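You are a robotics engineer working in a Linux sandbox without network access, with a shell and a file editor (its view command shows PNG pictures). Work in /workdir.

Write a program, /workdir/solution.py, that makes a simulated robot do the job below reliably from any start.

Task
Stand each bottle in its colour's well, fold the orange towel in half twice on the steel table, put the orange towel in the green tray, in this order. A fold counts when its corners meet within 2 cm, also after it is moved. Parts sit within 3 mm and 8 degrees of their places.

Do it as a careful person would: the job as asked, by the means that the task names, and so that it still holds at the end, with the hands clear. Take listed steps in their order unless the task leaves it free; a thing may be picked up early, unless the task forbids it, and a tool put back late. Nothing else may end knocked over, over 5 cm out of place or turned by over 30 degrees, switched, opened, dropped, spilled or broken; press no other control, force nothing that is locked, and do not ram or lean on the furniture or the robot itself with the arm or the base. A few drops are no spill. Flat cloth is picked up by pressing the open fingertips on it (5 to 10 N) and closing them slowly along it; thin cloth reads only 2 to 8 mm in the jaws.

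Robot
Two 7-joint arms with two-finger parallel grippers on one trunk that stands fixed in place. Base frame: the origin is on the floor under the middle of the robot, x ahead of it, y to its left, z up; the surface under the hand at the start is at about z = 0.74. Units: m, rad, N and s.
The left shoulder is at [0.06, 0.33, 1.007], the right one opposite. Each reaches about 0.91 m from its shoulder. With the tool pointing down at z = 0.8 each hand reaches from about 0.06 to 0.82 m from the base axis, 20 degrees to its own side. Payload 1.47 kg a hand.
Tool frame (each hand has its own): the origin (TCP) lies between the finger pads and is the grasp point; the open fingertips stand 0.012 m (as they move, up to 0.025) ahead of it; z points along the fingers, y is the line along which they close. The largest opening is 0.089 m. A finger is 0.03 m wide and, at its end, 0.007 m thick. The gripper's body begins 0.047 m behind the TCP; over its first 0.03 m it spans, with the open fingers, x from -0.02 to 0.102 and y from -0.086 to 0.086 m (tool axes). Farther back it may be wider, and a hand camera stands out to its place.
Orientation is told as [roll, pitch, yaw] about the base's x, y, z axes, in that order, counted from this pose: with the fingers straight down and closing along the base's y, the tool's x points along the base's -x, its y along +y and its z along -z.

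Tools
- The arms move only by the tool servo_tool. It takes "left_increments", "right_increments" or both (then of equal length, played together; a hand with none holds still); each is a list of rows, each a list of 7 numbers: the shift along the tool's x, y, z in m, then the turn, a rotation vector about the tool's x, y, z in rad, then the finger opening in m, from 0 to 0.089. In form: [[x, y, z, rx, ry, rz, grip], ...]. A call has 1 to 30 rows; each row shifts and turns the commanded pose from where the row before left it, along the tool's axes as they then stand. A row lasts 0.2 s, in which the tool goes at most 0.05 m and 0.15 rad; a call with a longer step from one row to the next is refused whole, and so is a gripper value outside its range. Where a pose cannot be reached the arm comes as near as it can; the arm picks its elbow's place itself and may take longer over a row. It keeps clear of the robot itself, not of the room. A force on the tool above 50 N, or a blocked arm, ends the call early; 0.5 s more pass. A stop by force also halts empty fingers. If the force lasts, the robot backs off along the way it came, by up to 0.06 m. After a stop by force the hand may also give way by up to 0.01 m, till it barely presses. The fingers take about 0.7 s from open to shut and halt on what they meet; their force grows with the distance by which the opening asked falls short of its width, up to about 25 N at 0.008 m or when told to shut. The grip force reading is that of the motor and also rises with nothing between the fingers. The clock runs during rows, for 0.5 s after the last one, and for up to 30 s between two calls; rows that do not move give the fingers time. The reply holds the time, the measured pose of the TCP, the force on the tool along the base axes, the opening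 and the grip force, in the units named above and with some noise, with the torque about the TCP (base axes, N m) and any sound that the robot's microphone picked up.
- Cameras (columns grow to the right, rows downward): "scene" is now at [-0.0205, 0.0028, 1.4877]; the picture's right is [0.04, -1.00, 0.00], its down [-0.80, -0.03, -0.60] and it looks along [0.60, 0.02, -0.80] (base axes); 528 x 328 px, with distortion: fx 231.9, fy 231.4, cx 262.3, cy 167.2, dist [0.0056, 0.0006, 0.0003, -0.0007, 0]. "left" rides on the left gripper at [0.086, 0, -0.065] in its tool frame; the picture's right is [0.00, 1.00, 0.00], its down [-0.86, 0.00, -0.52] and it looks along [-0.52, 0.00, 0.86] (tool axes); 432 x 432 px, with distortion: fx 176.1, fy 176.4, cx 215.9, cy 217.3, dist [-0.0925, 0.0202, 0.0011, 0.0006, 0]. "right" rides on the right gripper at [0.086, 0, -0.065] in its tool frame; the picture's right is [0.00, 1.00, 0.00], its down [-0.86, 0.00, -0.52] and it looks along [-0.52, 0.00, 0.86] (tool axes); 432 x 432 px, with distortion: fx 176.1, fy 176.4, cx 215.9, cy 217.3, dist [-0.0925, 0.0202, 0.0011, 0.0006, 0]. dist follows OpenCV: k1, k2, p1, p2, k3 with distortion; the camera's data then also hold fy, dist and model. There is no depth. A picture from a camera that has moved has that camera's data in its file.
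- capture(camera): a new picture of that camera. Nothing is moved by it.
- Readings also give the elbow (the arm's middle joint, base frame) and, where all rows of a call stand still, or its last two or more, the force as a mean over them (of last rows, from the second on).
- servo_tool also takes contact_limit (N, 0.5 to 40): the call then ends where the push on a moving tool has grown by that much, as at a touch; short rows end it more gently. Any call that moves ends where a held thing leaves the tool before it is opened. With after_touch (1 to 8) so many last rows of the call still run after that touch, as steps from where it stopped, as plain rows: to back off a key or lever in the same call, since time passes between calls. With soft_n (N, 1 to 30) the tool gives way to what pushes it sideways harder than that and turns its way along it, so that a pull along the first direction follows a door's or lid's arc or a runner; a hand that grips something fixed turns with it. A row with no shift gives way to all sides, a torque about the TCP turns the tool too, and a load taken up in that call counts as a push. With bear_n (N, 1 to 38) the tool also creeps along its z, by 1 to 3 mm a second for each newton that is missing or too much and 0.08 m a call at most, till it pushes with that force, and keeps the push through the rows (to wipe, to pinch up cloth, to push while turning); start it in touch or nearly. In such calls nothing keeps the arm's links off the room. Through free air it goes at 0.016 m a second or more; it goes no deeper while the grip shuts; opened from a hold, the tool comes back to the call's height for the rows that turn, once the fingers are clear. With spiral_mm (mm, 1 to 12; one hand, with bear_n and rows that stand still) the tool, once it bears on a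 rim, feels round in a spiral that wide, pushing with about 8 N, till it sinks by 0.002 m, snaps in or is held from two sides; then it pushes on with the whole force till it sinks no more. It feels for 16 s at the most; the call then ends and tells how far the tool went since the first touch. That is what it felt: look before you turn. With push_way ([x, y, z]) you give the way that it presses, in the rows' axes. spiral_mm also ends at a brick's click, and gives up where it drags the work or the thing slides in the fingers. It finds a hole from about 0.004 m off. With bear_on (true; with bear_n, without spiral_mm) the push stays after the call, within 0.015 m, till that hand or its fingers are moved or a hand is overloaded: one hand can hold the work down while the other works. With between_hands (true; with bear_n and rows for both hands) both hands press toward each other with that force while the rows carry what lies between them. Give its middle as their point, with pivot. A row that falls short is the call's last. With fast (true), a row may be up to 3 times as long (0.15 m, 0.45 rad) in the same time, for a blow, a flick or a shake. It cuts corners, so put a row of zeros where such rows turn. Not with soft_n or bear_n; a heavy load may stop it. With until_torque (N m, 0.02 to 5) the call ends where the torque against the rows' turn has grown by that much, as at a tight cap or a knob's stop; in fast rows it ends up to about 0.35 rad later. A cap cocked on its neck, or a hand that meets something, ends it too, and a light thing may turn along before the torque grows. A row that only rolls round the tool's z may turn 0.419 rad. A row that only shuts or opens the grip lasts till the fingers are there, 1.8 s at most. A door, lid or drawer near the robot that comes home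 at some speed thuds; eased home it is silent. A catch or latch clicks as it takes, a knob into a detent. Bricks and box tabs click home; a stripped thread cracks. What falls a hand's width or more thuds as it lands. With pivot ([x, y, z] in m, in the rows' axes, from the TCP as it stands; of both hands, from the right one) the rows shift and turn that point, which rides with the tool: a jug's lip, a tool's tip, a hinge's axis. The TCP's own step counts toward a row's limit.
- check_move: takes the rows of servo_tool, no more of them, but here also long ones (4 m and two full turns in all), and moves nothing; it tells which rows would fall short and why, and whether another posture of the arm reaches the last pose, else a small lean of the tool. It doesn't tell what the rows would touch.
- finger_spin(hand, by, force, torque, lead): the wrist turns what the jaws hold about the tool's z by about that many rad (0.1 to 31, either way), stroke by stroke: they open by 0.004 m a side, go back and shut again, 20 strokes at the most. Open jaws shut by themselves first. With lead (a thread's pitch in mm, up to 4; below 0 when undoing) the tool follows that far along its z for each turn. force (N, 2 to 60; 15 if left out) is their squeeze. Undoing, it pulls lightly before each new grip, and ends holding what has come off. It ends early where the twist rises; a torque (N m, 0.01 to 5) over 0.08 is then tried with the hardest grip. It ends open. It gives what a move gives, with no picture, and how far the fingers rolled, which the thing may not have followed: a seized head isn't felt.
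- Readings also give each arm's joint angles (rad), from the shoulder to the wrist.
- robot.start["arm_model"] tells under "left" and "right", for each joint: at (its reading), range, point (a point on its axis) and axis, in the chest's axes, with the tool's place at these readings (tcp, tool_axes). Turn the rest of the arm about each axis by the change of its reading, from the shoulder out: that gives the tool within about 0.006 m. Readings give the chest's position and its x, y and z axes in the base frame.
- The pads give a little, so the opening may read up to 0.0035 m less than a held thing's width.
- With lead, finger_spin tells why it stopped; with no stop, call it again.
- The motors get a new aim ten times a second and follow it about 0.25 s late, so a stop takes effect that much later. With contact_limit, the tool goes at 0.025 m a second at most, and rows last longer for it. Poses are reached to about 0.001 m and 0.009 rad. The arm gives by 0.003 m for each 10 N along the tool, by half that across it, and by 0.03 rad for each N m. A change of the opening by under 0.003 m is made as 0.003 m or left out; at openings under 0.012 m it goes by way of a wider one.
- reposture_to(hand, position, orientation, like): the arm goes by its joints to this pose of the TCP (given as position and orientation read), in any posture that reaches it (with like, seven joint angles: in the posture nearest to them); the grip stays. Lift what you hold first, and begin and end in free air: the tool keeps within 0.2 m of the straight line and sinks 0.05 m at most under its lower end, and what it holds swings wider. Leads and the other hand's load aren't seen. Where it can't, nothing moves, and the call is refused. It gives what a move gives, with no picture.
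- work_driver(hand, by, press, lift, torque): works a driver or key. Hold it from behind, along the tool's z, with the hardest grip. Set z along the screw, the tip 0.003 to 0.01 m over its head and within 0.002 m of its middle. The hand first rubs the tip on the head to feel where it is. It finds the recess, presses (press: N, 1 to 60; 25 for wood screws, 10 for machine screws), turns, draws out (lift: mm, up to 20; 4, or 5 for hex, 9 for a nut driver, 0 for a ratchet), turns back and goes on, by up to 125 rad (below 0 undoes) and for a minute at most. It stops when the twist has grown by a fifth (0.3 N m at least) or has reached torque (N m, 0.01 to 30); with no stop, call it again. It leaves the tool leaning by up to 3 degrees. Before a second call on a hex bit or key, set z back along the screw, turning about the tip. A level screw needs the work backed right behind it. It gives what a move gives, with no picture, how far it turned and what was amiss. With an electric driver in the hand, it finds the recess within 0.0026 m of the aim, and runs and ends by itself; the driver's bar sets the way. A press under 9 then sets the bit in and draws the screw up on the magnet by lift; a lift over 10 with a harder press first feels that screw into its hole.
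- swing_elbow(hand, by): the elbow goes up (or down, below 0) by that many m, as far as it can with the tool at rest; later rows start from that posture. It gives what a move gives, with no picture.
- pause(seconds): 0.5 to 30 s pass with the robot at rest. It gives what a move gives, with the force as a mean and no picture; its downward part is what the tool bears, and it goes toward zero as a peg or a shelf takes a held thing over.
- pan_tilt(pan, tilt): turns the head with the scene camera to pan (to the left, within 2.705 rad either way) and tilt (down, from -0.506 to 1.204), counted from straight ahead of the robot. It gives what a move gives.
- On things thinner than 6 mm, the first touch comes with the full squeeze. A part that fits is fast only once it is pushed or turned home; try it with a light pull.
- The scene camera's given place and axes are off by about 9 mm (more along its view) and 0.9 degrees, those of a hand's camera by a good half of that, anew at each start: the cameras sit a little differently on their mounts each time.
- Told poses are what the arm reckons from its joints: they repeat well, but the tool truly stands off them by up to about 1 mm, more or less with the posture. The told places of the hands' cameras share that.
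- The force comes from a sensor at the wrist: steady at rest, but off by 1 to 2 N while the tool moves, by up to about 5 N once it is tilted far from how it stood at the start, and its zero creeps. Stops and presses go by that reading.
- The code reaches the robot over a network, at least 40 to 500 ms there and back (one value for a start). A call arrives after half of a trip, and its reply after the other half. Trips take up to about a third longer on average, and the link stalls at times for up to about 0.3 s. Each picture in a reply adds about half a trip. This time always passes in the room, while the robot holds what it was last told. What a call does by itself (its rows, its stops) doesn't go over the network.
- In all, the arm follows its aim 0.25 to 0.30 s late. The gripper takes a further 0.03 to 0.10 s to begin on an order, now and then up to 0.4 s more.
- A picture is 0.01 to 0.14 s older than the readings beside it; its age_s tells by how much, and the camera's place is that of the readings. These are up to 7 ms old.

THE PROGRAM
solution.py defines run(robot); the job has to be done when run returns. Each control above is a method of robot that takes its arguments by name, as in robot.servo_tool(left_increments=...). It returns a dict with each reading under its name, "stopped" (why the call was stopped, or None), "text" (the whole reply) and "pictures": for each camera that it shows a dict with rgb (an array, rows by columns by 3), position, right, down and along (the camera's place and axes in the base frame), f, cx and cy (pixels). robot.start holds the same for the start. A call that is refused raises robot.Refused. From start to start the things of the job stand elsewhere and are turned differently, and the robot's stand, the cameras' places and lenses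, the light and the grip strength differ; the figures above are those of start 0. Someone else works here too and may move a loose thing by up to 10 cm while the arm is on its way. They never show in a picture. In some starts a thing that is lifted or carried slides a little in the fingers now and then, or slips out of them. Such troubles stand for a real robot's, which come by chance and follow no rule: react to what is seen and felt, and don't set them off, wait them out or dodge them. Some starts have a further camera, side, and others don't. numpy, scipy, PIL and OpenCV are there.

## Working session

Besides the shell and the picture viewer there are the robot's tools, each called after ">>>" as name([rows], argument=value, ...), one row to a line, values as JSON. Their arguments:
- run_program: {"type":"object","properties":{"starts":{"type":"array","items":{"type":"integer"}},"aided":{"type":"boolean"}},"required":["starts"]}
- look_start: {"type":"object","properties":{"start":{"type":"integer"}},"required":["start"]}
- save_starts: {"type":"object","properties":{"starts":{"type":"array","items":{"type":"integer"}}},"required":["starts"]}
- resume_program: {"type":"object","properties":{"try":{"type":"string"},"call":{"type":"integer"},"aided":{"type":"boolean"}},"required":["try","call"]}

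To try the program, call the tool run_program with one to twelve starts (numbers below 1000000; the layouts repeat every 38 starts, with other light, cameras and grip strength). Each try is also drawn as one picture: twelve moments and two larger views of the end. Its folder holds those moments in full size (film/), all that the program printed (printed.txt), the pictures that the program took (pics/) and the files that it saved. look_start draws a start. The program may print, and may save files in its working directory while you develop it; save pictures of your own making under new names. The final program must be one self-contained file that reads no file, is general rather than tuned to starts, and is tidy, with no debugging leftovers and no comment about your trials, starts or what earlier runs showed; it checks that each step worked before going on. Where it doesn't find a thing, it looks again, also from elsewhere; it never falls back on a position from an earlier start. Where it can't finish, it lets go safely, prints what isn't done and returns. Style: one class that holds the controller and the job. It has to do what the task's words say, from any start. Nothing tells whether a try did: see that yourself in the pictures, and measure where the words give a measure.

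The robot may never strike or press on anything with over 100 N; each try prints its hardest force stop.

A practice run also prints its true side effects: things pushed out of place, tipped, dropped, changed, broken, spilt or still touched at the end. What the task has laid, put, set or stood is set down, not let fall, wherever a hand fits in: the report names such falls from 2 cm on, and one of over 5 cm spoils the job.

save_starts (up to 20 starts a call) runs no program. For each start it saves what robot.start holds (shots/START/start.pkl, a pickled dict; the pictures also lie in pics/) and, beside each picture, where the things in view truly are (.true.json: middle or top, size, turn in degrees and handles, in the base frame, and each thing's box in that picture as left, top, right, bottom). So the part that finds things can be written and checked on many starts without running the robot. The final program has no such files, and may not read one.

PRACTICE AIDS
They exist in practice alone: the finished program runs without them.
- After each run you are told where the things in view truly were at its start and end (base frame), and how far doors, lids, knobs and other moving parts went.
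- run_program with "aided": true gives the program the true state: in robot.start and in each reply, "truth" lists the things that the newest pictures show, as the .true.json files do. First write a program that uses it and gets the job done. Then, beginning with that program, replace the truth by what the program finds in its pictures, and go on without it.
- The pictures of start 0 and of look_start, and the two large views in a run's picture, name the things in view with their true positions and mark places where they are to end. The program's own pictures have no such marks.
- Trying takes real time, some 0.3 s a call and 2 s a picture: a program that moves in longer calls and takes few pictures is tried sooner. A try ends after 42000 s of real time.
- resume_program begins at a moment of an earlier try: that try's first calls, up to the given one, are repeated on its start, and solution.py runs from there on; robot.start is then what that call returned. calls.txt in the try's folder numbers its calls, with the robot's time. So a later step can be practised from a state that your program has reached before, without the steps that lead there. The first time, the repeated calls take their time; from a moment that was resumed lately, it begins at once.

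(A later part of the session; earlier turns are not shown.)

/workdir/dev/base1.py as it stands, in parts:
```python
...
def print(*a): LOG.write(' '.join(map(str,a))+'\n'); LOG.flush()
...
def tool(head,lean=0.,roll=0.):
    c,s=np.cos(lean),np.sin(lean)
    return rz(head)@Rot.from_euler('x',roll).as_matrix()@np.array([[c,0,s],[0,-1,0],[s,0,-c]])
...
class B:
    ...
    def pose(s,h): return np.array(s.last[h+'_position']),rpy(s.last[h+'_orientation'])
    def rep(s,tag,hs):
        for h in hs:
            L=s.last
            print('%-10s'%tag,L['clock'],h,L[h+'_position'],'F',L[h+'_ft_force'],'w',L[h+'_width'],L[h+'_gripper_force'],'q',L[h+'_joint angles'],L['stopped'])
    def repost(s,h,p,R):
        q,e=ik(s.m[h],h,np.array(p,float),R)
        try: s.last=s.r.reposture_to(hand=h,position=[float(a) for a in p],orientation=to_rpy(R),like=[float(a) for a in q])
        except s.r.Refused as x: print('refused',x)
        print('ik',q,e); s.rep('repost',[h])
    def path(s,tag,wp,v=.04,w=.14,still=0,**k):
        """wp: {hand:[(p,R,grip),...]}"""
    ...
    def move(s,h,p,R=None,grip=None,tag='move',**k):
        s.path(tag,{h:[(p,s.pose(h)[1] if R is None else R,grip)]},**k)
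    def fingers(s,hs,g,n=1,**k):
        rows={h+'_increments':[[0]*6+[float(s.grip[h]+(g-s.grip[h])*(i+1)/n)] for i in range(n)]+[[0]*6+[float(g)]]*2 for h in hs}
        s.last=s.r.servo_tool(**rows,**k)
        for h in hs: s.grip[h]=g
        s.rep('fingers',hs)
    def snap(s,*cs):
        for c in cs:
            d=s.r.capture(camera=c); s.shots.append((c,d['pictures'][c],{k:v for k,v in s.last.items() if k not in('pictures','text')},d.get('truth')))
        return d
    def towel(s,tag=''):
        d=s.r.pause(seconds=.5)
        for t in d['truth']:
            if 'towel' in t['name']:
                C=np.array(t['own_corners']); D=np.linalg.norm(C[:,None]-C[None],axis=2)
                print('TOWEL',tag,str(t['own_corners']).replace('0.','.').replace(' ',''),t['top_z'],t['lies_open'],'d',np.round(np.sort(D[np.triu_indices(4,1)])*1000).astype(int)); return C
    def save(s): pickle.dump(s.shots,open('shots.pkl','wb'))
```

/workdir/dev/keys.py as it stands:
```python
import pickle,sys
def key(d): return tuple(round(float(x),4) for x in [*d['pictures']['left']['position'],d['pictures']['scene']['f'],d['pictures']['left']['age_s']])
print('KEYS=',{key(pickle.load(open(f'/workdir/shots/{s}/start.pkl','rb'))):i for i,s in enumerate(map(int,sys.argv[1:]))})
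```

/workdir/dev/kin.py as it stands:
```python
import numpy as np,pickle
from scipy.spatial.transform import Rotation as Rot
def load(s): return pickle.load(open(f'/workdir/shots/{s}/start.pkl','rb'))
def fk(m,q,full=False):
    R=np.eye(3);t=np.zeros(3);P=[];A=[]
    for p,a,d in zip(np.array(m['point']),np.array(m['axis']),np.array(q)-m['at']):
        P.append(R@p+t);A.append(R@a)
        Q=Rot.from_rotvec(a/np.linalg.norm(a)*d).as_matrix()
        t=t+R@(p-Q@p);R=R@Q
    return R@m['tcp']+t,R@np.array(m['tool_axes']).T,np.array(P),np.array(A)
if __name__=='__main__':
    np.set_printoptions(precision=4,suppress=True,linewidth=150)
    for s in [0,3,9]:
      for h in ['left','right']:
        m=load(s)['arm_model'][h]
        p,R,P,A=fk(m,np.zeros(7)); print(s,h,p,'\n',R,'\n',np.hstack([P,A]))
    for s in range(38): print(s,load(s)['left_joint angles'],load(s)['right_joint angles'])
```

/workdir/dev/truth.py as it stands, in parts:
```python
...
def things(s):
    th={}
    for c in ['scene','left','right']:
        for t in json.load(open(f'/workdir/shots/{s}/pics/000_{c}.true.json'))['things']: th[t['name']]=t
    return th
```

View /workdir/dev/a.png

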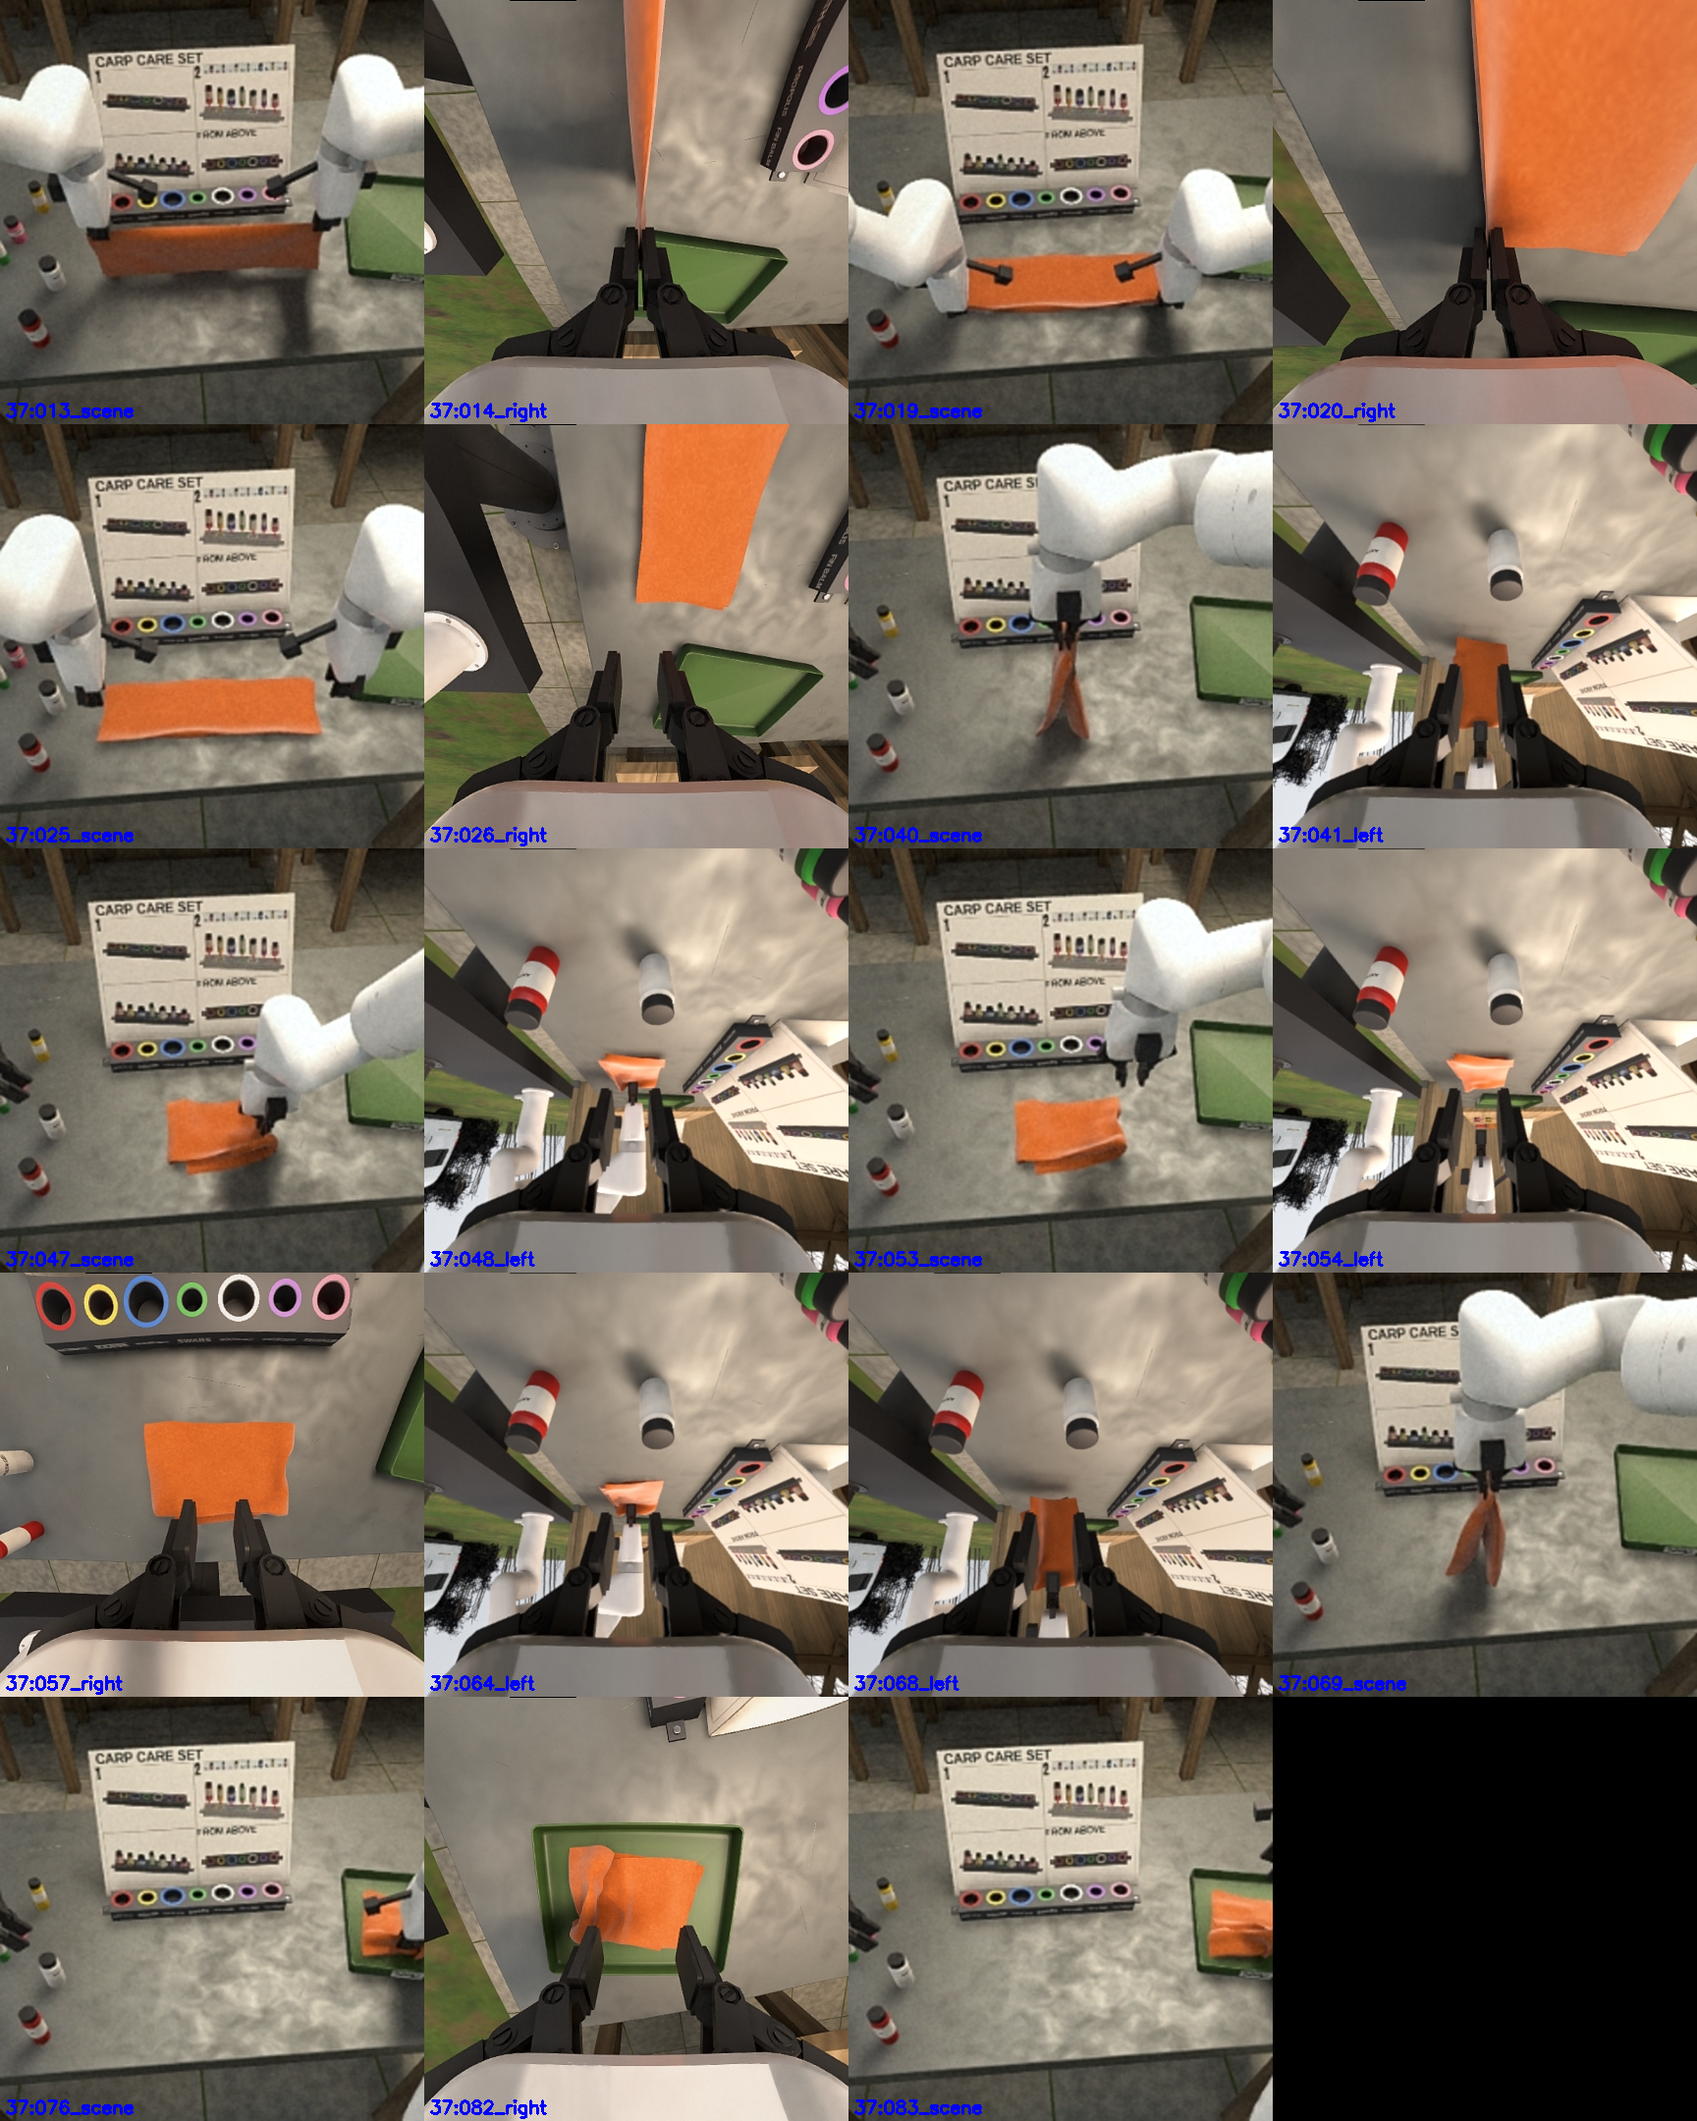

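```bash
cd /workdir; python3 - <<'E'
import sys; sys.path.insert(0,'dev')
from kin import *; from truth import *
d=load(37); print(d['arm_model']['right']['range']); 
for k,t in things(37).items(): print(k,{a:b for a,b in t.items() if a not in('name','box')})
E
cat > dev/cloth2.py <<'E'
def frame(C):
    c=C.mean(0); idx={}
    for i,p in enumerate(C): idx[('F' if p[0]>c[0] else 'N')+('L' if p[1]>c[1] else 'R')]=i
    K={k:C[i].copy() for k,i in idx.items()}
    u=K['FL']+K['FR']-K['NL']-K['NR']; u[2]=0; u/=np.linalg.norm(u); v=np.cross([0,0,1],u)
    return K,idx,u,v,np.arctan2(u[1],u[0])
def at(p,z): return np.array([p[0],p[1],z])
def tipz(w): return .74+np.interp(w,[0,.02,.04,.06,.089],[.025,.0245,.023,.020,.012])
def tipoff(p,R,z):
    """TCP place so that the fingertips are over p"""
    return at(p-R[:,2]*.024,z+.015*abs(R[2,0]))
def pinch(b,T,w,F=7,step=.007,end=0.):
    b.path('above',{h:[(tipoff(p,R,.84),R,w),(tipoff(p,R,tipz(w)+.02),R,w)] for h,(p,R) in T.items()})
    b.path('down',{h:[(tipoff(p,R,tipz(w)+.006),R,w)] for h,(p,R) in T.items()},v=.012)
    b.fingers(list(T),w,n=1,bear_n=F)
    ws=list(np.linspace(w,.013,int(np.ceil((w-.013)/step))+1)[1:])+[end]*2
    b.last=b.r.servo_tool(**{h+'_increments':[[0]*6+[float(x)] for x in ws] for h in T},bear_n=F)
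    for h in T: b.grip[h]=end
    b.rep('shut',T)
def hangfold(b,T,w,L,d,shift,F=7,zend=.774,cams=(),end=0.,high=.02,tag='',drag=.02):
    pinch(b,T,w,F,end=end); b.snap(*cams); b.towel('pinched'+tag)
    H=.747+L
    P={h:b.pose(h)[0] for h in T}
    b.path('lift',{h:[(at(P[h],H+high),R,None)] for h,(p,R) in T.items()},v=.025); b.snap('scene',*cams); b.towel('hang'+tag)
    n=H-zend
    S={h:P[h]+shift-d*(n+drag) for h in T}
    b.path('over',{h:[(at(S[h]-d*.015,H+high),R,None)] for h,(p,R) in T.items()},v=.02,still=2)
    b.path('lay',{h:[(at(S[h]-d*.015,H+.003),R,None),(at(S[h]+d*(drag+.02),H-.02),R,None),(at(P[h]+shift,zend),R,None)] for h,(p,R) in T.items()},v=.015)
    b.fingers(list(T),.025)
    b.path('up',{h:[(at(P[h]+shift+d*.015,zend+.01),R,None),(at(P[h]+shift+d*.015,.88),R,None)] for h,(p,R) in T.items()})
    b.snap('scene'); return b.towel('free'+tag)
T0=time.time()
def wall(tag): print('WALL',tag,round(time.time()-T0))
def variant(robot):
    d=robot.start
    return KEYS[tuple(round(float(x),4) for x in [*d['pictures']['left']['position'],d['pictures']['scene']['f'],d['pictures']['left']['age_s']])]
E
sed -i 's/        return d$/        return/' dev/base1.py
python3 dev/keys.py 37 75 113 151 189 227 265 303 341 379 417 455 > dev/keys37.py
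cat > dev/exp.py <<'E'
def run(robot):
    b=B(robot); var=variant(robot)
    order,hands,w2,F2,end,inset,carry=[
     ('A',2,.047,7,0,.02,'low'),('A',2,.055,10,0,.02,'hang'),('A',2,.089,7,0,.02,'low'),('A',2,.047,10,.003,.02,'mid'),('A',1,.047,7,0,0,'low'),
     ('B',2,.047,7,0,.02,'low'),('B',2,.047,10,0,.04,'side'),('B',2,.055,7,0,.04,'mid'),('B',2,.089,7,0,.04,'side'),('B',2,.047,5,.003,.02,'side'),('B',2,.04,10,0,.03,'hang'),('B',2,.07,10,0,.02,'low')][var]
    print('variant',var,order,hands,w2,F2,end,inset,carry)
    C=b.towel(); c=C.mean(0); K,idx,u,v,a=frame(C)
    tray=[t for t in robot.start['truth'] if t['name']=='tray'][0]
    b.repost('right',[.45,-.3,1.0],tool(0)); b.repost('left',[.45,.25,1.0],tool(0))
    if order=='A':
        T={'left':((K['NL']+K['FL'])/2-v*.02,tool(a-np.pi/2)),'right':((K['NR']+K['FR'])/2+v*.02,tool(a+np.pi/2))}
        C=hangfold(b,T,.047,.14,-u,-u*.06,tag='1'); wall('fold1')
        e=C.mean(0); p=e-u*.068
        if hands==2:
            b.path('mid',{'left':[(at(p+v*.2-u*.08,.93),tool(a-np.pi+.3,-.15),None),(at(p-u*.07,.9),tool(a-np.pi,-.15),None)],'right':[(at(p-v*.2+u*.07,.93),tool(a,-.15),None),(at(p+u*.07,.9),tool(a,-.15),None)]})
            T={'left':(p-u*(.068-inset),tool(a-np.pi,-.12)),'right':(p+u*(.068-inset),tool(a,-.12))}
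        else:
            b.move('left',[.45,.3,1.0],tool(0)); b.move('right',at(p,.9),tool(a)); T={'right':(p+u*.005,tool(a))}
        C=hangfold(b,T,w2,.21,-v,-v*.1,F=F2,end=end,cams=list(T),zend=.776,tag='2',high=.03); wall('fold2')
        sp=p-v*.1; d=-v; L=.21; R=tool(a)
        b.move('left',at(sp+v*.35,.95),tool(-np.pi/2))
    else:
        b.move('left',[.36,.15,1.0],tool(-np.pi/2-.3))
        T={'left':((K['NL']+K['NR'])/2+u*.02,tool(a-np.pi)),'right':((K['FL']+K['FR'])/2-u*.02,tool(a))}
        C=hangfold(b,T,.047,.21,-v,-v*.1-u*.01,tag='1'); wall('fold1')
        e=C.mean(0)
        b.path('mid',{'left':[(at(e+v*.05-u*.1,.93),tool(-np.pi/2),None),(at(e+v*.05,.93),tool(0),None),(at(e,.9),tool(a+np.pi/2),None)],'right':[(at(e-v*.25+u*.05,.93),tool(-np.pi/2+.3),None)]+[(at(e-v*.2,.9),tool(a-np.pi/2),None)]*2})
        T={'left':(e-v*inset,tool(a+np.pi/2)),'right':(e-v*(.205-max(.025,inset)),tool(a-np.pi/2))}
        C=hangfold(b,T,w2,.14,-u,-u*.06,F=F2,end=end,cams=list(T),zend=.776,tag='2'); wall('fold2')
        b.move('left',at(e+v*.2,.95),tool(0))
        if carry=='side': sp=e-v*.19; d=-v; L=.21; R=tool(a)
        else: sp=e-v*.103-u*.06; d=-u; L=.14; R=tool(a-np.pi/2)
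    b.move('right',at(sp,.9),R); b.snap('right')
    pinch(b,{'right':(sp,R)},.055); b.snap('right'); b.towel('pinched3')
    ty=np.radians(tray['yaw']+90); tu=np.array([np.cos(ty),np.sin(ty),0]); tu*=np.sign(tu[0]); tv=np.cross([0,0,1],tu); tc=np.array(tray['top'])
    hd=lambda d:np.arctan2(d[1],d[0])+np.pi/2
    z={'low':.83,'side':.84,'mid':.87,'hang':.747+L+.06}[carry]
    if L>.2:
        E=tc-tu*.095; d2=-tu
        mid=tc+tu*.13+tv*.09
        pts=[(at(sp+d*.03,z),R),(at(mid+tv*.08,z),tool(hd(np.array([.7,-.7])))),(at(tc+tu*.12,z),tool(hd(-tv))),(at(tc+tu*.05-tv*.03,z),tool(hd(-tu)-2*np.pi+.3))]
        R2=tool(hd(-tu))
    else:
        E=tc-tv*.06; d2=-tv; R2=tool(hd(-tv))
        pts=[(at(sp+d*.02,z),R),(at(sp+d*.02-v*.05,z),tool(a-np.pi/4)),(at(tc+tv*.22,z),R2)]
    n=z-.783
    if carry=='hang': pts=[(at(sp-d*.1,z),R),(at(E-d2*(n+.02),z),R2),(at(E-d2*(n-.02),z-.06),R2)]
    else: pts+=[(at(E-d2*.02,z),R2)]
    k=len(pts)-1
    b.path('carry',{'right':[(p,Q,None) for p,Q in pts[:k]]},v=.02,w=.1); b.snap('scene'); b.towel('carry')
    b.path('lay',{'right':[(p,Q,None) for p,Q in pts[k:]]+[(at(E,.783),R2,None)]},v=.015,w=.1); b.snap('scene')
    b.fingers(['right'],.03)
    b.move('right',at(E,.92),R2); b.move('right',at(tc,.93),tool(hd(d2),.3)); b.snap('right'); b.towel('free3'); wall('end')
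    b.save()
E
cat dev/base1.py dev/cloth2.py dev/keys37.py dev/exp.py > solution.py; python3 -c "import ast;ast.parse(open('solution.py').read())"; grep -n "def snap" -A4 dev/base1.py
```

```text
[[-3.05433, 3.05433], [-2.02458, 2.05949], [-3.05433, 3.05433], [-0.05236, 3.15905], [-3.05433, 3.05433], [-1.65806, 3.10669], [-3.05433, 3.05433]]
red care bottle {'centre': [0.381, 0.258, 0.784], 'size': [0.032, 0.032, 0.089], 'yaw': -137.0, 'tilt': 0, 'foot_top_z': [0.74, 0.829]}
yellow care bottle {'centre': [0.709, 0.294, 0.779], 'size': [0.027, 0.027, 0.079], 'yaw': 113.0, 'tilt': 0, 'foot_top_z': [0.74, 0.819]}
blue care bottle {'centre': [0.362, 0.386, 0.774], 'size': [0.04, 0.04, 0.069], 'yaw': -8.0, 'tilt': 0, 'foot_top_z': [0.74, 0.809]}
green care bottle {'centre': [0.568, 0.355, 0.787], 'size': [0.022, 0.022, 0.094], 'yaw': -85.0, 'tilt': 0, 'foot_top_z': [0.74, 0.834]}
white care bottle {'centre': [0.505, 0.244, 0.777], 'size': [0.035, 0.035, 0.074], 'yaw': -11.0, 'tilt': 0, 'foot_top_z': [0.74, 0.814]}
purple care bottle {'centre': [0.431, 0.384, 0.782], 'size': [0.025, 0.025, 0.084], 'yaw': -92.0, 'tilt': 0, 'foot_top_z': [0.74, 0.824]}
pink care bottle {'centre': [0.626, 0.334, 0.772], 'size': [0.03, 0.03, 0.064], 'yaw': -13.0, 'tilt': 0, 'foot_top_z': [0.74, 0.804]}
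orange towel {'centre': [0.505, -0.056, 0.741], 'corners': [[0.634, -0.275, 0.741], [0.649, 0.147, 0.741], [0.369, 0.154, 0.741], [0.354, -0.269, 0.741]], 'top_z': 0.742, 'own_corners': [[0.354, -0.269, 0.741], [0.634, -0.275, 0.741], [0.649, 0.147, 0.741], [0.369, 0.154, 0.741]], 'lies_open': 1.0}
steel table {'top': [0.69, -0.05, 0.74], 'size': [1.24, 0.7], 'yaw': -90.0}
tray {'top': [0.587, -0.469, 0.744], 'size': [0.214, 0.274], 'yaw': -102.0}
green tray {'centre': [0.587, -0.469, 0.755], 'size': [0.22, 0.28, 0.03], 'yaw': -102.0, 'tilt': 0, 'foot_top_z': [0.74, 0.77]}
leaflet {'centre': [0.822, -0.056, 0.873], 'size': [0.42, 0.193, 0.265], 'yaw': -90.0, 'tilt': 0, 'foot_top_z': [0.74, 1.005]}
78:    def snap(s,*cs):
79-        for c in cs:
80-            d=s.r.capture(camera=c); s.shots.append((c,d['pictures'][c],{k:v for k,v in s.last.items() if k not in('pictures','text')},d.get('truth')))
81-        return
82-    def towel(s,tag=''):
```

```bash
cd /workdir; python3 - <<'E'
s=open('dev/exp.py').read()
a=s.index("        E=tc-tu*.095"); b=s.index("    else:\n        E=tc-tv")
s=s[:a]+"""        E=tc+tu*.10; d2=tu; R2=tool(hd(tu))
        pts=[(at(sp+d*.02,z),R),(at(tc-tu*.2+tv*.12,z),tool(-.3)),(at(tc-tu*.21-tv*.03,z),tool(.2)),(at(tc-tu*.07-tv*.04,z),R2)]
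"""+s[b:]
open('dev/exp.py','w').write(s)
E
cat dev/base1.py dev/cloth2.py dev/keys37.py dev/exp.py > solution.py; python3 -c "import ast;ast.parse(open('solution.py').read())"
```

```text
(no output)
```

>>> run_program(starts=[37,75,113,151,189,227,265,303,341,379,417,455], aided=true)

```text
start 37: the program ran to its end; ended at 122 s after 56 calls; force stops 0; side effects: none; picture: runs/010_start37/film.png
truly, at the start (base frame, m): red care bottle middle [0.381, 0.258, 0.784], turned -137.0 degrees; yellow care bottle middle [0.709, 0.294, 0.779], turned 113.0 degrees; blue care bottle middle [0.362, 0.386, 0.774], turned -8.0 degrees; green care bottle middle [0.568, 0.355, 0.787], turned -85.0 degrees; white care bottle middle [0.505, 0.244, 0.777], turned -11.0 degrees; purple care bottle middle [0.431, 0.384, 0.782], turned -92.0 degrees; pink care bottle middle [0.626, 0.334, 0.772], turned -13.0 degrees; orange towel middle [0.505, -0.056, 0.741], its own corners [[0.354, -0.269, 0.741], [0.634, -0.275, 0.741], [0.649, 0.147, 0.741], [0.369, 0.154, 0.741]], 100% lying open; steel table top [0.69, -0.05, 0.74], turned -90.0 degrees; tray top [0.587, -0.469, 0.744], turned -102.0 degrees; green tray middle [0.587, -0.469, 0.755], turned -102.0 degrees; leaflet middle [0.822, -0.056, 0.873], turned -90.0 degrees
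truly, at the end (base frame, m): red care bottle middle [0.381, 0.258, 0.784], turned -137.0 degrees; yellow care bottle middle [0.709, 0.294, 0.779], turned 113.0 degrees; blue care bottle middle [0.362, 0.386, 0.774], turned -8.0 degrees; green care bottle middle [0.568, 0.355, 0.787], turned -85.0 degrees; white care bottle middle [0.505, 0.244, 0.777], turned -11.0 degrees; purple care bottle middle [0.431, 0.384, 0.782], turned -92.0 degrees; pink care bottle middle [0.626, 0.334, 0.772], turned -13.0 degrees; orange towel middle [0.495, -0.082, 0.747], its own corners [[0.555, 0.023, 0.741], [0.544, -0.001, 0.741], [0.551, 0.031, 0.744], [0.546, 0.033, 0.742]], 28% lying open; steel table top [0.69, -0.05, 0.74], turned -90.0 degrees; tray top [0.587, -0.469, 0.744], turned -102.0 degrees; green tray middle [0.587, -0.469, 0.755], turned -102.0 degrees; leaflet middle [0.822, -0.056, 0.873], turned -90.0 degrees

start 75: the program ran to its end; ended at 106 s after 56 calls; force stops 0; side effects: none; picture: runs/010_start75/film.png
truly, at the start (base frame, m): red care bottle middle [0.381, 0.258, 0.784], turned -137.0 degrees; yellow care bottle middle [0.709, 0.294, 0.779], turned 113.0 degrees; blue care bottle middle [0.362, 0.386, 0.774], turned -8.0 degrees; green care bottle middle [0.568, 0.355, 0.787], turned -85.0 degrees; white care bottle middle [0.505, 0.244, 0.777], turned -11.0 degrees; purple care bottle middle [0.431, 0.384, 0.782], turned -92.0 degrees; pink care bottle middle [0.626, 0.334, 0.772], turned -13.0 degrees; orange towel middle [0.505, -0.056, 0.741], its own corners [[0.354, -0.269, 0.741], [0.634, -0.275, 0.741], [0.649, 0.147, 0.741], [0.369, 0.154, 0.741]], 100% lying open; steel table top [0.69, -0.05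, 0.74], turned -90.0 degrees; tray top [0.587, -0.469, 0.744], turned -102.0 degrees
truly, at the end (base frame, m): red care bottle middle [0.381, 0.258, 0.784], turned -137.0 degrees; yellow care bottle middle [0.709, 0.294, 0.779], turned 113.0 degrees; blue care bottle middle [0.362, 0.386, 0.774], turned -8.0 degrees; green care bottle middle [0.568, 0.355, 0.787], turned -85.0 degrees; white care bottle middle [0.505, 0.244, 0.777], turned -11.0 degrees; purple care bottle middle [0.431, 0.384, 0.782], turned -92.0 degrees; pink care bottle middle [0.626, 0.334, 0.772], turned -13.0 degrees; orange towel middle [0.619, -0.476, 0.748], its own corners [[0.528, -0.39, 0.747], [0.54, -0.395, 0.745], [0.525, -0.396, 0.749], [0.526, -0.405, 0.748]], 28% lying open; steel table top [0.69, -0.05, 0.74], turned -90.0 degrees; tray top [0.587, -0.469, 0.744], turned -102.0 degrees; green tray middle [0.587, -0.469, 0.755], turned -102.0 degrees; leaflet middle [0.822, -0.056, 0.873], turned -90.0 degrees

start 113: the program ran to its end; ended at 107 s after 56 calls; force stops 0; side effects: none; picture: runs/010_start113/film.png
truly, at the start (base frame, m): red care bottle middle [0.381, 0.258, 0.784], turned -137.0 degrees; yellow care bottle middle [0.709, 0.294, 0.779], turned 113.0 degrees; blue care bottle middle [0.362, 0.386, 0.774], turned -8.0 degrees; green care bottle middle [0.568, 0.355, 0.787], turned -85.0 degrees; white care bottle middle [0.505, 0.244, 0.777], turned -11.0 degrees; purple care bottle middle [0.431, 0.384, 0.782], turned -92.0 degrees; pink care bottle middle [0.626, 0.334, 0.772], turned -13.0 degrees; orange towel middle [0.505, -0.056, 0.741], its own corners [[0.354, -0.269, 0.741], [0.634, -0.275, 0.741], [0.649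, 0.147, 0.741], [0.369, 0.154, 0.741]], 100% lying open; steel table top [0.69, -0.05, 0.74], turned -90.0 degrees; tray top [0.587, -0.469, 0.744], turned -102.0 degrees; leaflet middle [0.822, -0.056, 0.873], turned -90.0 degrees
truly, at the end (base frame, m): red care bottle middle [0.381, 0.258, 0.784], turned -137.0 degrees; yellow care bottle middle [0.709, 0.294, 0.779], turned 113.0 degrees; blue care bottle middle [0.362, 0.386, 0.774], turned -8.0 degrees; green care bottle middle [0.568, 0.355, 0.787], turned -85.0 degrees; white care bottle middle [0.505, 0.244, 0.777], turned -11.0 degrees; purple care bottle middle [0.431, 0.384, 0.782], turned -92.0 degrees; pink care bottle middle [0.626, 0.334, 0.772], turned -13.0 degrees; orange towel middle [0.497, -0.114, 0.749], its own corners [[0.58, -0.039, 0.741], [0.549, -0.056, 0.741], [0.564, 0.003, 0.742], [0.556, -0.002, 0.741]], 28% lying open; steel table top [0.69, -0.05, 0.74], turned -90.0 degrees; tray top [0.587, -0.469, 0.744], turned -102.0 degrees; green tray middle [0.587, -0.469, 0.755], turned -102.0 degrees; leaflet middle [0.822, -0.056, 0.873], turned -90.0 degrees

start 151: the program ran to its end; ended at 93 s after 55 calls; force stops 0; side effects: none; picture: runs/010_start151/film.png
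truly, at the start (base frame, m): red care bottle middle [0.381, 0.258, 0.784], turned -137.0 degrees; yellow care bottle middle [0.709, 0.294, 0.779], turned 113.0 degrees; blue care bottle middle [0.362, 0.386, 0.774], turned -8.0 degrees; green care bottle middle [0.568, 0.355, 0.787], turned -85.0 degrees; white care bottle middle [0.505, 0.244, 0.777], turned -11.0 degrees; purple care bottle middle [0.431, 0.384, 0.782], turned -92.0 degrees; pink care bottle middle [0.626, 0.334, 0.772], turned -13.0 degrees; orange towel middle [0.505, -0.056, 0.741], its own corners [[0.354, -0.269, 0.741], [0.634, -0.275, 0.741], [0.649, 0.147, 0.741], [0.369, 0.154, 0.741]], 100% lying open; steel table top [0.69, -0.05, 0.74], turned -90.0 degrees; tray top [0.587, -0.469, 0.744], turned -102.0 degrees; leaflet middle [0.822, -0.056, 0.873], turned -90.0 degrees
truly, at the end (base frame, m): red care bottle middle [0.381, 0.258, 0.784], turned -137.0 degrees; yellow care bottle middle [0.709, 0.294, 0.779], turned 113.0 degrees; blue care bottle middle [0.362, 0.386, 0.774], turned -8.0 degrees; green care bottle middle [0.568, 0.355, 0.787], turned -85.0 degrees; white care bottle middle [0.505, 0.244, 0.777], turned -11.0 degrees; purple care bottle middle [0.431, 0.384, 0.782], turned -92.0 degrees; pink care bottle middle [0.626, 0.334, 0.772], turned -13.0 degrees; orange towel middle [0.518, -0.046, 0.756], its own corners [[0.573, -0.088, 0.741], [0.567, -0.006, 0.742], [0.652, -0.009, 0.741], [0.549, -0.02, 0.741]], 31% lying open; steel table top [0.69, -0.05, 0.74], turned -90.0 degrees; tray top [0.587, -0.469, 0.744], turned -102.0 degrees; green tray middle [0.587, -0.469, 0.755], turned -102.0 degrees; leaflet middle [0.822, -0.056, 0.873], turned -90.0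 degrees

start 189: the program ran to its end; ended at 116 s after 55 calls; force stops 0; side effects: none; picture: runs/010_start189/film.png
truly, at the start (base frame, m): red care bottle middle [0.381, 0.258, 0.784], turned -137.0 degrees; yellow care bottle middle [0.709, 0.294, 0.779], turned 113.0 degrees; blue care bottle middle [0.362, 0.386, 0.774], turned -8.0 degrees; green care bottle middle [0.568, 0.355, 0.787], turned -85.0 degrees; white care bottle middle [0.505, 0.244, 0.777], turned -11.0 degrees; purple care bottle middle [0.431, 0.384, 0.782], turned -92.0 degrees; pink care bottle middle [0.626, 0.334, 0.772], turned -13.0 degrees; orange towel middle [0.505, -0.056, 0.741], its own corners [[0.354, -0.269, 0.741], [0.634, -0.275, 0.741], [0.649, 0.147, 0.741], [0.369, 0.154, 0.741]], 100% lying open; steel table top [0.69, -0.05, 0.74], turned -90.0 degrees; tray top [0.587, -0.469, 0.744], turned -102.0 degrees
truly, at the end (base frame, m): red care bottle middle [0.381, 0.258, 0.784], turned -137.0 degrees; yellow care bottle middle [0.709, 0.294, 0.779], turned 113.0 degrees; blue care bottle middle [0.362, 0.386, 0.774], turned -8.0 degrees; green care bottle middle [0.568, 0.355, 0.787], turned -85.0 degrees; white care bottle middle [0.505, 0.244, 0.777], turned -11.0 degrees; purple care bottle middle [0.431, 0.384, 0.782], turned -92.0 degrees; pink care bottle middle [0.626, 0.334, 0.772], turned -13.0 degrees; orange towel middle [0.621, -0.469, 0.75], its own corners [[0.533, -0.385, 0.747], [0.539, -0.387, 0.745], [0.538, -0.382, 0.749], [0.542, -0.381, 0.748]], 27% lying open; steel table top [0.69, -0.05, 0.74], turned -90.0 degrees; tray top [0.587, -0.469, 0.744], turned -102.0 degrees; green tray middle [0.587, -0.469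, 0.755], turned -102.0 degrees; leaflet middle [0.822, -0.056, 0.873], turned -90.0 degrees

start 227: the program ran to its end; ended at 128 s after 57 calls; force stops 0; side effects: none; picture: runs/010_start227/film.png
truly, at the start (base frame, m): red care bottle middle [0.381, 0.258, 0.784], turned -137.0 degrees; yellow care bottle middle [0.709, 0.294, 0.779], turned 113.0 degrees; blue care bottle middle [0.362, 0.386, 0.774], turned -8.0 degrees; green care bottle middle [0.568, 0.355, 0.787], turned -85.0 degrees; white care bottle middle [0.505, 0.244, 0.777], turned -11.0 degrees; purple care bottle middle [0.431, 0.384, 0.782], turned -92.0 degrees; pink care bottle middle [0.626, 0.334, 0.772], turned -13.0 degrees; orange towel middle [0.505, -0.056, 0.741], its own corners [[0.354, -0.269, 0.741], [0.634, -0.275, 0.741], [0.649, 0.147, 0.741], [0.369, 0.154, 0.741]], 100% lying open; steel table top [0.69, -0.05, 0.74], turned -90.0 degrees; tray top [0.587, -0.469, 0.744], turned -102.0 degrees
truly, at the end (base frame, m): red care bottle middle [0.381, 0.258, 0.784], turned -137.0 degrees; blue care bottle middle [0.362, 0.386, 0.774], turned -8.0 degrees; green care bottle middle [0.568, 0.355, 0.787], turned -85.0 degrees; white care bottle middle [0.505, 0.244, 0.777], turned -11.0 degrees; purple care bottle middle [0.431, 0.384, 0.782], turned -92.0 degrees; pink care bottle middle [0.626, 0.334, 0.772], turned -13.0 degrees; orange towel middle [0.595, -0.428, 0.758], its own corners [[0.54, -0.334, 0.741], [0.656, -0.262, 0.741], [0.502, -0.412, 0.746], [0.52, -0.438, 0.745]], 35% lying open; steel table top [0.69, -0.05, 0.74], turned -90.0 degrees; tray top [0.587, -0.469, 0.744], turned -102.0 degrees; green tray middle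 [0.587, -0.469, 0.755], turned -102.0 degrees; leaflet middle [0.822, -0.056, 0.873], turned -90.0 degrees

start 265: the program ran to its end; ended at 109 s after 58 calls; force stops 0; side effects: none; picture: runs/010_start265/film.png
truly, at the start (base frame, m): red care bottle middle [0.381, 0.258, 0.784], turned -137.0 degrees; yellow care bottle middle [0.709, 0.294, 0.779], turned 113.0 degrees; blue care bottle middle [0.362, 0.386, 0.774], turned -8.0 degrees; green care bottle middle [0.568, 0.355, 0.787], turned -85.0 degrees; white care bottle middle [0.505, 0.244, 0.777], turned -11.0 degrees; purple care bottle middle [0.431, 0.384, 0.782], turned -92.0 degrees; pink care bottle middle [0.626, 0.334, 0.772], turned -13.0 degrees; orange towel middle [0.505, -0.056, 0.741], its own corners [[0.354, -0.269, 0.741], [0.634, -0.275, 0.741], [0.649, 0.147, 0.741], [0.369, 0.154, 0.741]], 100% lying open; steel table top [0.69, -0.05, 0.74], turned -90.0 degrees; tray top [0.587, -0.469, 0.744], turned -102.0 degrees; leaflet middle [0.822, -0.056, 0.873], turned -90.0 degrees
truly, at the end (base frame, m): red care bottle middle [0.381, 0.258, 0.784], turned -137.0 degrees; blue care bottle middle [0.362, 0.386, 0.774], turned -8.0 degrees; green care bottle middle [0.568, 0.355, 0.787], turned -85.0 degrees; white care bottle middle [0.505, 0.244, 0.777], turned -11.0 degrees; purple care bottle middle [0.431, 0.384, 0.782], turned -92.0 degrees; pink care bottle middle [0.626, 0.334, 0.772], turned -13.0 degrees; orange towel middle [0.594, -0.484, 0.753], its own corners [[0.46, -0.448, 0.745], [0.523, -0.387, 0.745], [0.527, -0.388, 0.747], [0.479, -0.476, 0.745]], 32% lying open; steel table top [0.69, -0.05, 0.74], turned -90.0 degrees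; tray top [0.587, -0.469, 0.744], turned -102.0 degrees; green tray middle [0.587, -0.469, 0.755], turned -102.0 degrees; leaflet middle [0.822, -0.056, 0.873], turned -90.0 degrees

start 303: the program ran to its end; ended at 134 s after 57 calls; force stops 0; side effects: none; picture: runs/010_start303/film.png
truly, at the start (base frame, m): red care bottle middle [0.381, 0.258, 0.784], turned -137.0 degrees; yellow care bottle middle [0.709, 0.294, 0.779], turned 113.0 degrees; blue care bottle middle [0.362, 0.386, 0.774], turned -8.0 degrees; green care bottle middle [0.568, 0.355, 0.787], turned -85.0 degrees; white care bottle middle [0.505, 0.244, 0.777], turned -11.0 degrees; purple care bottle middle [0.431, 0.384, 0.782], turned -92.0 degrees; pink care bottle middle [0.626, 0.334, 0.772], turned -13.0 degrees; orange towel middle [0.505, -0.056, 0.741], its own corners [[0.354, -0.269, 0.741], [0.634, -0.275, 0.741], [0.649, 0.147, 0.741], [0.369, 0.154, 0.741]], 100% lying open; steel table top [0.69, -0.05, 0.74], turned -90.0 degrees; tray top [0.587, -0.469, 0.744], turned -102.0 degrees; leaflet middle [0.822, -0.056, 0.873], turned -90.0 degrees
truly, at the end (base frame, m): red care bottle middle [0.381, 0.258, 0.784], turned -137.0 degrees; blue care bottle middle [0.362, 0.386, 0.774], turned -8.0 degrees; green care bottle middle [0.568, 0.355, 0.787], turned -85.0 degrees; white care bottle middle [0.505, 0.244, 0.777], turned -11.0 degrees; purple care bottle middle [0.431, 0.384, 0.782], turned -92.0 degrees; pink care bottle middle [0.626, 0.334, 0.772], turned -13.0 degrees; orange towel middle [0.604, -0.456, 0.761], its own corners [[0.587, -0.31, 0.741], [0.667, -0.299, 0.741], [0.506, -0.462, 0.745], [0.528, -0.449, 0.745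]], 31% lying open; steel table top [0.69, -0.05, 0.74], turned -90.0 degrees; tray top [0.587, -0.469, 0.744], turned -102.0 degrees; green tray middle [0.587, -0.469, 0.755], turned -102.0 degrees; leaflet middle [0.822, -0.056, 0.873], turned -90.0 degrees

start 341: the program ran to its end; ended at 130 s after 58 calls; force stops 0; side effects: none; picture: runs/010_start341/film.png
truly, at the start (base frame, m): red care bottle middle [0.381, 0.258, 0.784], turned -137.0 degrees; yellow care bottle middle [0.709, 0.294, 0.779], turned 113.0 degrees; blue care bottle middle [0.362, 0.386, 0.774], turned -8.0 degrees; green care bottle middle [0.568, 0.355, 0.787], turned -85.0 degrees; white care bottle middle [0.505, 0.244, 0.777], turned -11.0 degrees; purple care bottle middle [0.431, 0.384, 0.782], turned -92.0 degrees; pink care bottle middle [0.626, 0.334, 0.772], turned -13.0 degrees; orange towel middle [0.505, -0.056, 0.741], its own corners [[0.354, -0.269, 0.741], [0.634, -0.275, 0.741], [0.649, 0.147, 0.741], [0.369, 0.154, 0.741]], 100% lying open; steel table top [0.69, -0.05, 0.74], turned -90.0 degrees; tray top [0.587, -0.469, 0.744], turned -102.0 degrees
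truly, at the end (base frame, m): red care bottle middle [0.381, 0.258, 0.784], turned -137.0 degrees; blue care bottle middle [0.362, 0.386, 0.774], turned -8.0 degrees; green care bottle middle [0.568, 0.355, 0.787], turned -85.0 degrees; white care bottle middle [0.505, 0.244, 0.777], turned -11.0 degrees; purple care bottle middle [0.431, 0.384, 0.782], turned -92.0 degrees; pink care bottle middle [0.626, 0.334, 0.772], turned -13.0 degrees; orange towel middle [0.585, -0.469, 0.755], its own corners [[0.461, -0.403, 0.774], [0.542, -0.482, 0.745], [0.531, -0.452, 0.745], [0.462, -0.395, 0.774]], 32% lying open; steel table top [0.69, -0.05, 0.74], turned -90.0 degrees; tray top [0.587, -0.469, 0.744], turned -102.0 degrees; green tray middle [0.587, -0.469, 0.755], turned -102.0 degrees; leaflet middle [0.822, -0.056, 0.873], turned -90.0 degrees

start 379: the program ran to its end; ended at 110 s after 58 calls; force stops 0; side effects: none; picture: runs/010_start379/film.png
truly, at the start (base frame, m): red care bottle middle [0.381, 0.258, 0.784], turned -137.0 degrees; yellow care bottle middle [0.709, 0.294, 0.779], turned 113.0 degrees; blue care bottle middle [0.362, 0.386, 0.774], turned -8.0 degrees; green care bottle middle [0.568, 0.355, 0.787], turned -85.0 degrees; white care bottle middle [0.505, 0.244, 0.777], turned -11.0 degrees; purple care bottle middle [0.431, 0.384, 0.782], turned -92.0 degrees; pink care bottle middle [0.626, 0.334, 0.772], turned -13.0 degrees; orange towel middle [0.505, -0.056, 0.741], its own corners [[0.354, -0.269, 0.741], [0.634, -0.275, 0.741], [0.649, 0.147, 0.741], [0.369, 0.154, 0.741]], 100% lying open; steel table top [0.69, -0.05, 0.74], turned -90.0 degrees; tray top [0.587, -0.469, 0.744], turned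 -102.0 degrees; green tray middle [0.587, -0.469, 0.755], turned -102.0 degrees
truly, at the end (base frame, m): red care bottle middle [0.381, 0.258, 0.784], turned -137.0 degrees; blue care bottle middle [0.362, 0.386, 0.774], turned -8.0 degrees; green care bottle middle [0.568, 0.355, 0.787], turned -85.0 degrees; white care bottle middle [0.505, 0.244, 0.777], turned -11.0 degrees; purple care bottle middle [0.431, 0.384, 0.782], turned -92.0 degrees; pink care bottle middle [0.626, 0.334, 0.772], turned -13.0 degrees; orange towel middle [0.635, -0.476, 0.757], its own corners [[0.651, -0.57, 0.745], [0.62, -0.368, 0.766], [0.548, -0.382, 0.745], [0.544, -0.411, 0.745]], 30% lying open; steel table top [0.69, -0.05, 0.74], turned -90.0 degrees; tray top [0.587, -0.469, 0.744], turned -102.0 degrees; green tray middle [0.587, -0.469, 0.755], turned -102.0 degrees; leaflet middle [0.822, -0.056, 0.873], turned -90.0 degrees

start 417: the program ran to its end; ended at 130 s after 57 calls; force stops 0; side effects: none; picture: runs/010_start417/film.png
truly, at the start (base frame, m): red care bottle middle [0.381, 0.258, 0.784], turned -137.0 degrees; yellow care bottle middle [0.709, 0.294, 0.779], turned 113.0 degrees; blue care bottle middle [0.362, 0.386, 0.774], turned -8.0 degrees; green care bottle middle [0.568, 0.355, 0.787], turned -85.0 degrees; white care bottle middle [0.505, 0.244, 0.777], turned -11.0 degrees; purple care bottle middle [0.431, 0.384, 0.782], turned -92.0 degrees; pink care bottle middle [0.626, 0.334, 0.772], turned -13.0 degrees; orange towel middle [0.505, -0.056, 0.741], its own corners [[0.354, -0.269, 0.741], [0.634, -0.275, 0.741], [0.649, 0.147, 0.741], [0.369, 0.154, 0.741]], 100% lying open; steel table top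 [0.69, -0.05, 0.74], turned -90.0 degrees; tray top [0.587, -0.469, 0.744], turned -102.0 degrees
truly, at the end (base frame, m): red care bottle middle [0.381, 0.258, 0.784], turned -137.0 degrees; blue care bottle middle [0.362, 0.386, 0.774], turned -8.0 degrees; green care bottle middle [0.568, 0.355, 0.787], turned -85.0 degrees; white care bottle middle [0.505, 0.244, 0.777], turned -11.0 degrees; purple care bottle middle [0.431, 0.384, 0.782], turned -92.0 degrees; pink care bottle middle [0.626, 0.334, 0.772], turned -13.0 degrees; orange towel middle [0.6, -0.436, 0.758], its own corners [[0.541, -0.299, 0.741], [0.666, -0.259, 0.741], [0.495, -0.41, 0.745], [0.537, -0.445, 0.745]], 37% lying open; steel table top [0.69, -0.05, 0.74], turned -90.0 degrees; tray top [0.587, -0.469, 0.744], turned -102.0 degrees; green tray middle [0.587, -0.469, 0.755], turned -102.0 degrees; leaflet middle [0.822, -0.056, 0.873], turned -90.0 degrees

start 455: the program ran to its end; ended at 112 s after 57 calls; force stops 0; side effects: none; picture: runs/010_start455/film.png
truly, at the start (base frame, m): red care bottle middle [0.381, 0.258, 0.784], turned -137.0 degrees; yellow care bottle middle [0.709, 0.294, 0.779], turned 113.0 degrees; blue care bottle middle [0.362, 0.386, 0.774], turned -8.0 degrees; green care bottle middle [0.568, 0.355, 0.787], turned -85.0 degrees; white care bottle middle [0.505, 0.244, 0.777], turned -11.0 degrees; purple care bottle middle [0.431, 0.384, 0.782], turned -92.0 degrees; pink care bottle middle [0.626, 0.334, 0.772], turned -13.0 degrees; orange towel middle [0.505, -0.056, 0.741], its own corners [[0.354, -0.268, 0.741], [0.634, -0.274, 0.741], [0.649, 0.148, 0.741], [0.369, 0.154, 0.741]], 100% lying open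; steel table top [0.69, -0.05, 0.74], turned -90.0 degrees; tray top [0.587, -0.469, 0.744], turned -102.0 degrees; leaflet middle [0.822, -0.056, 0.873], turned -90.0 degrees
truly, at the end (base frame, m): red care bottle middle [0.381, 0.258, 0.784], turned -137.0 degrees; blue care bottle middle [0.362, 0.386, 0.774], turned -8.0 degrees; green care bottle middle [0.568, 0.355, 0.787], turned -85.0 degrees; white care bottle middle [0.505, 0.244, 0.777], turned -11.0 degrees; purple care bottle middle [0.431, 0.384, 0.782], turned -92.0 degrees; pink care bottle middle [0.626, 0.334, 0.772], turned -13.0 degrees; orange towel middle [0.587, -0.483, 0.751], its own corners [[0.538, -0.375, 0.745], [0.511, -0.404, 0.746], [0.503, -0.4, 0.747], [0.519, -0.39, 0.745]], 27% lying open; steel table top [0.69, -0.05, 0.74], turned -90.0 degrees; tray top [0.587, -0.469, 0.744], turned -102.0 degrees; green tray middle [0.587, -0.469, 0.755], turned -102.0 degrees; leaflet middle [0.822, -0.056, 0.873], turned -90.0 degrees
```

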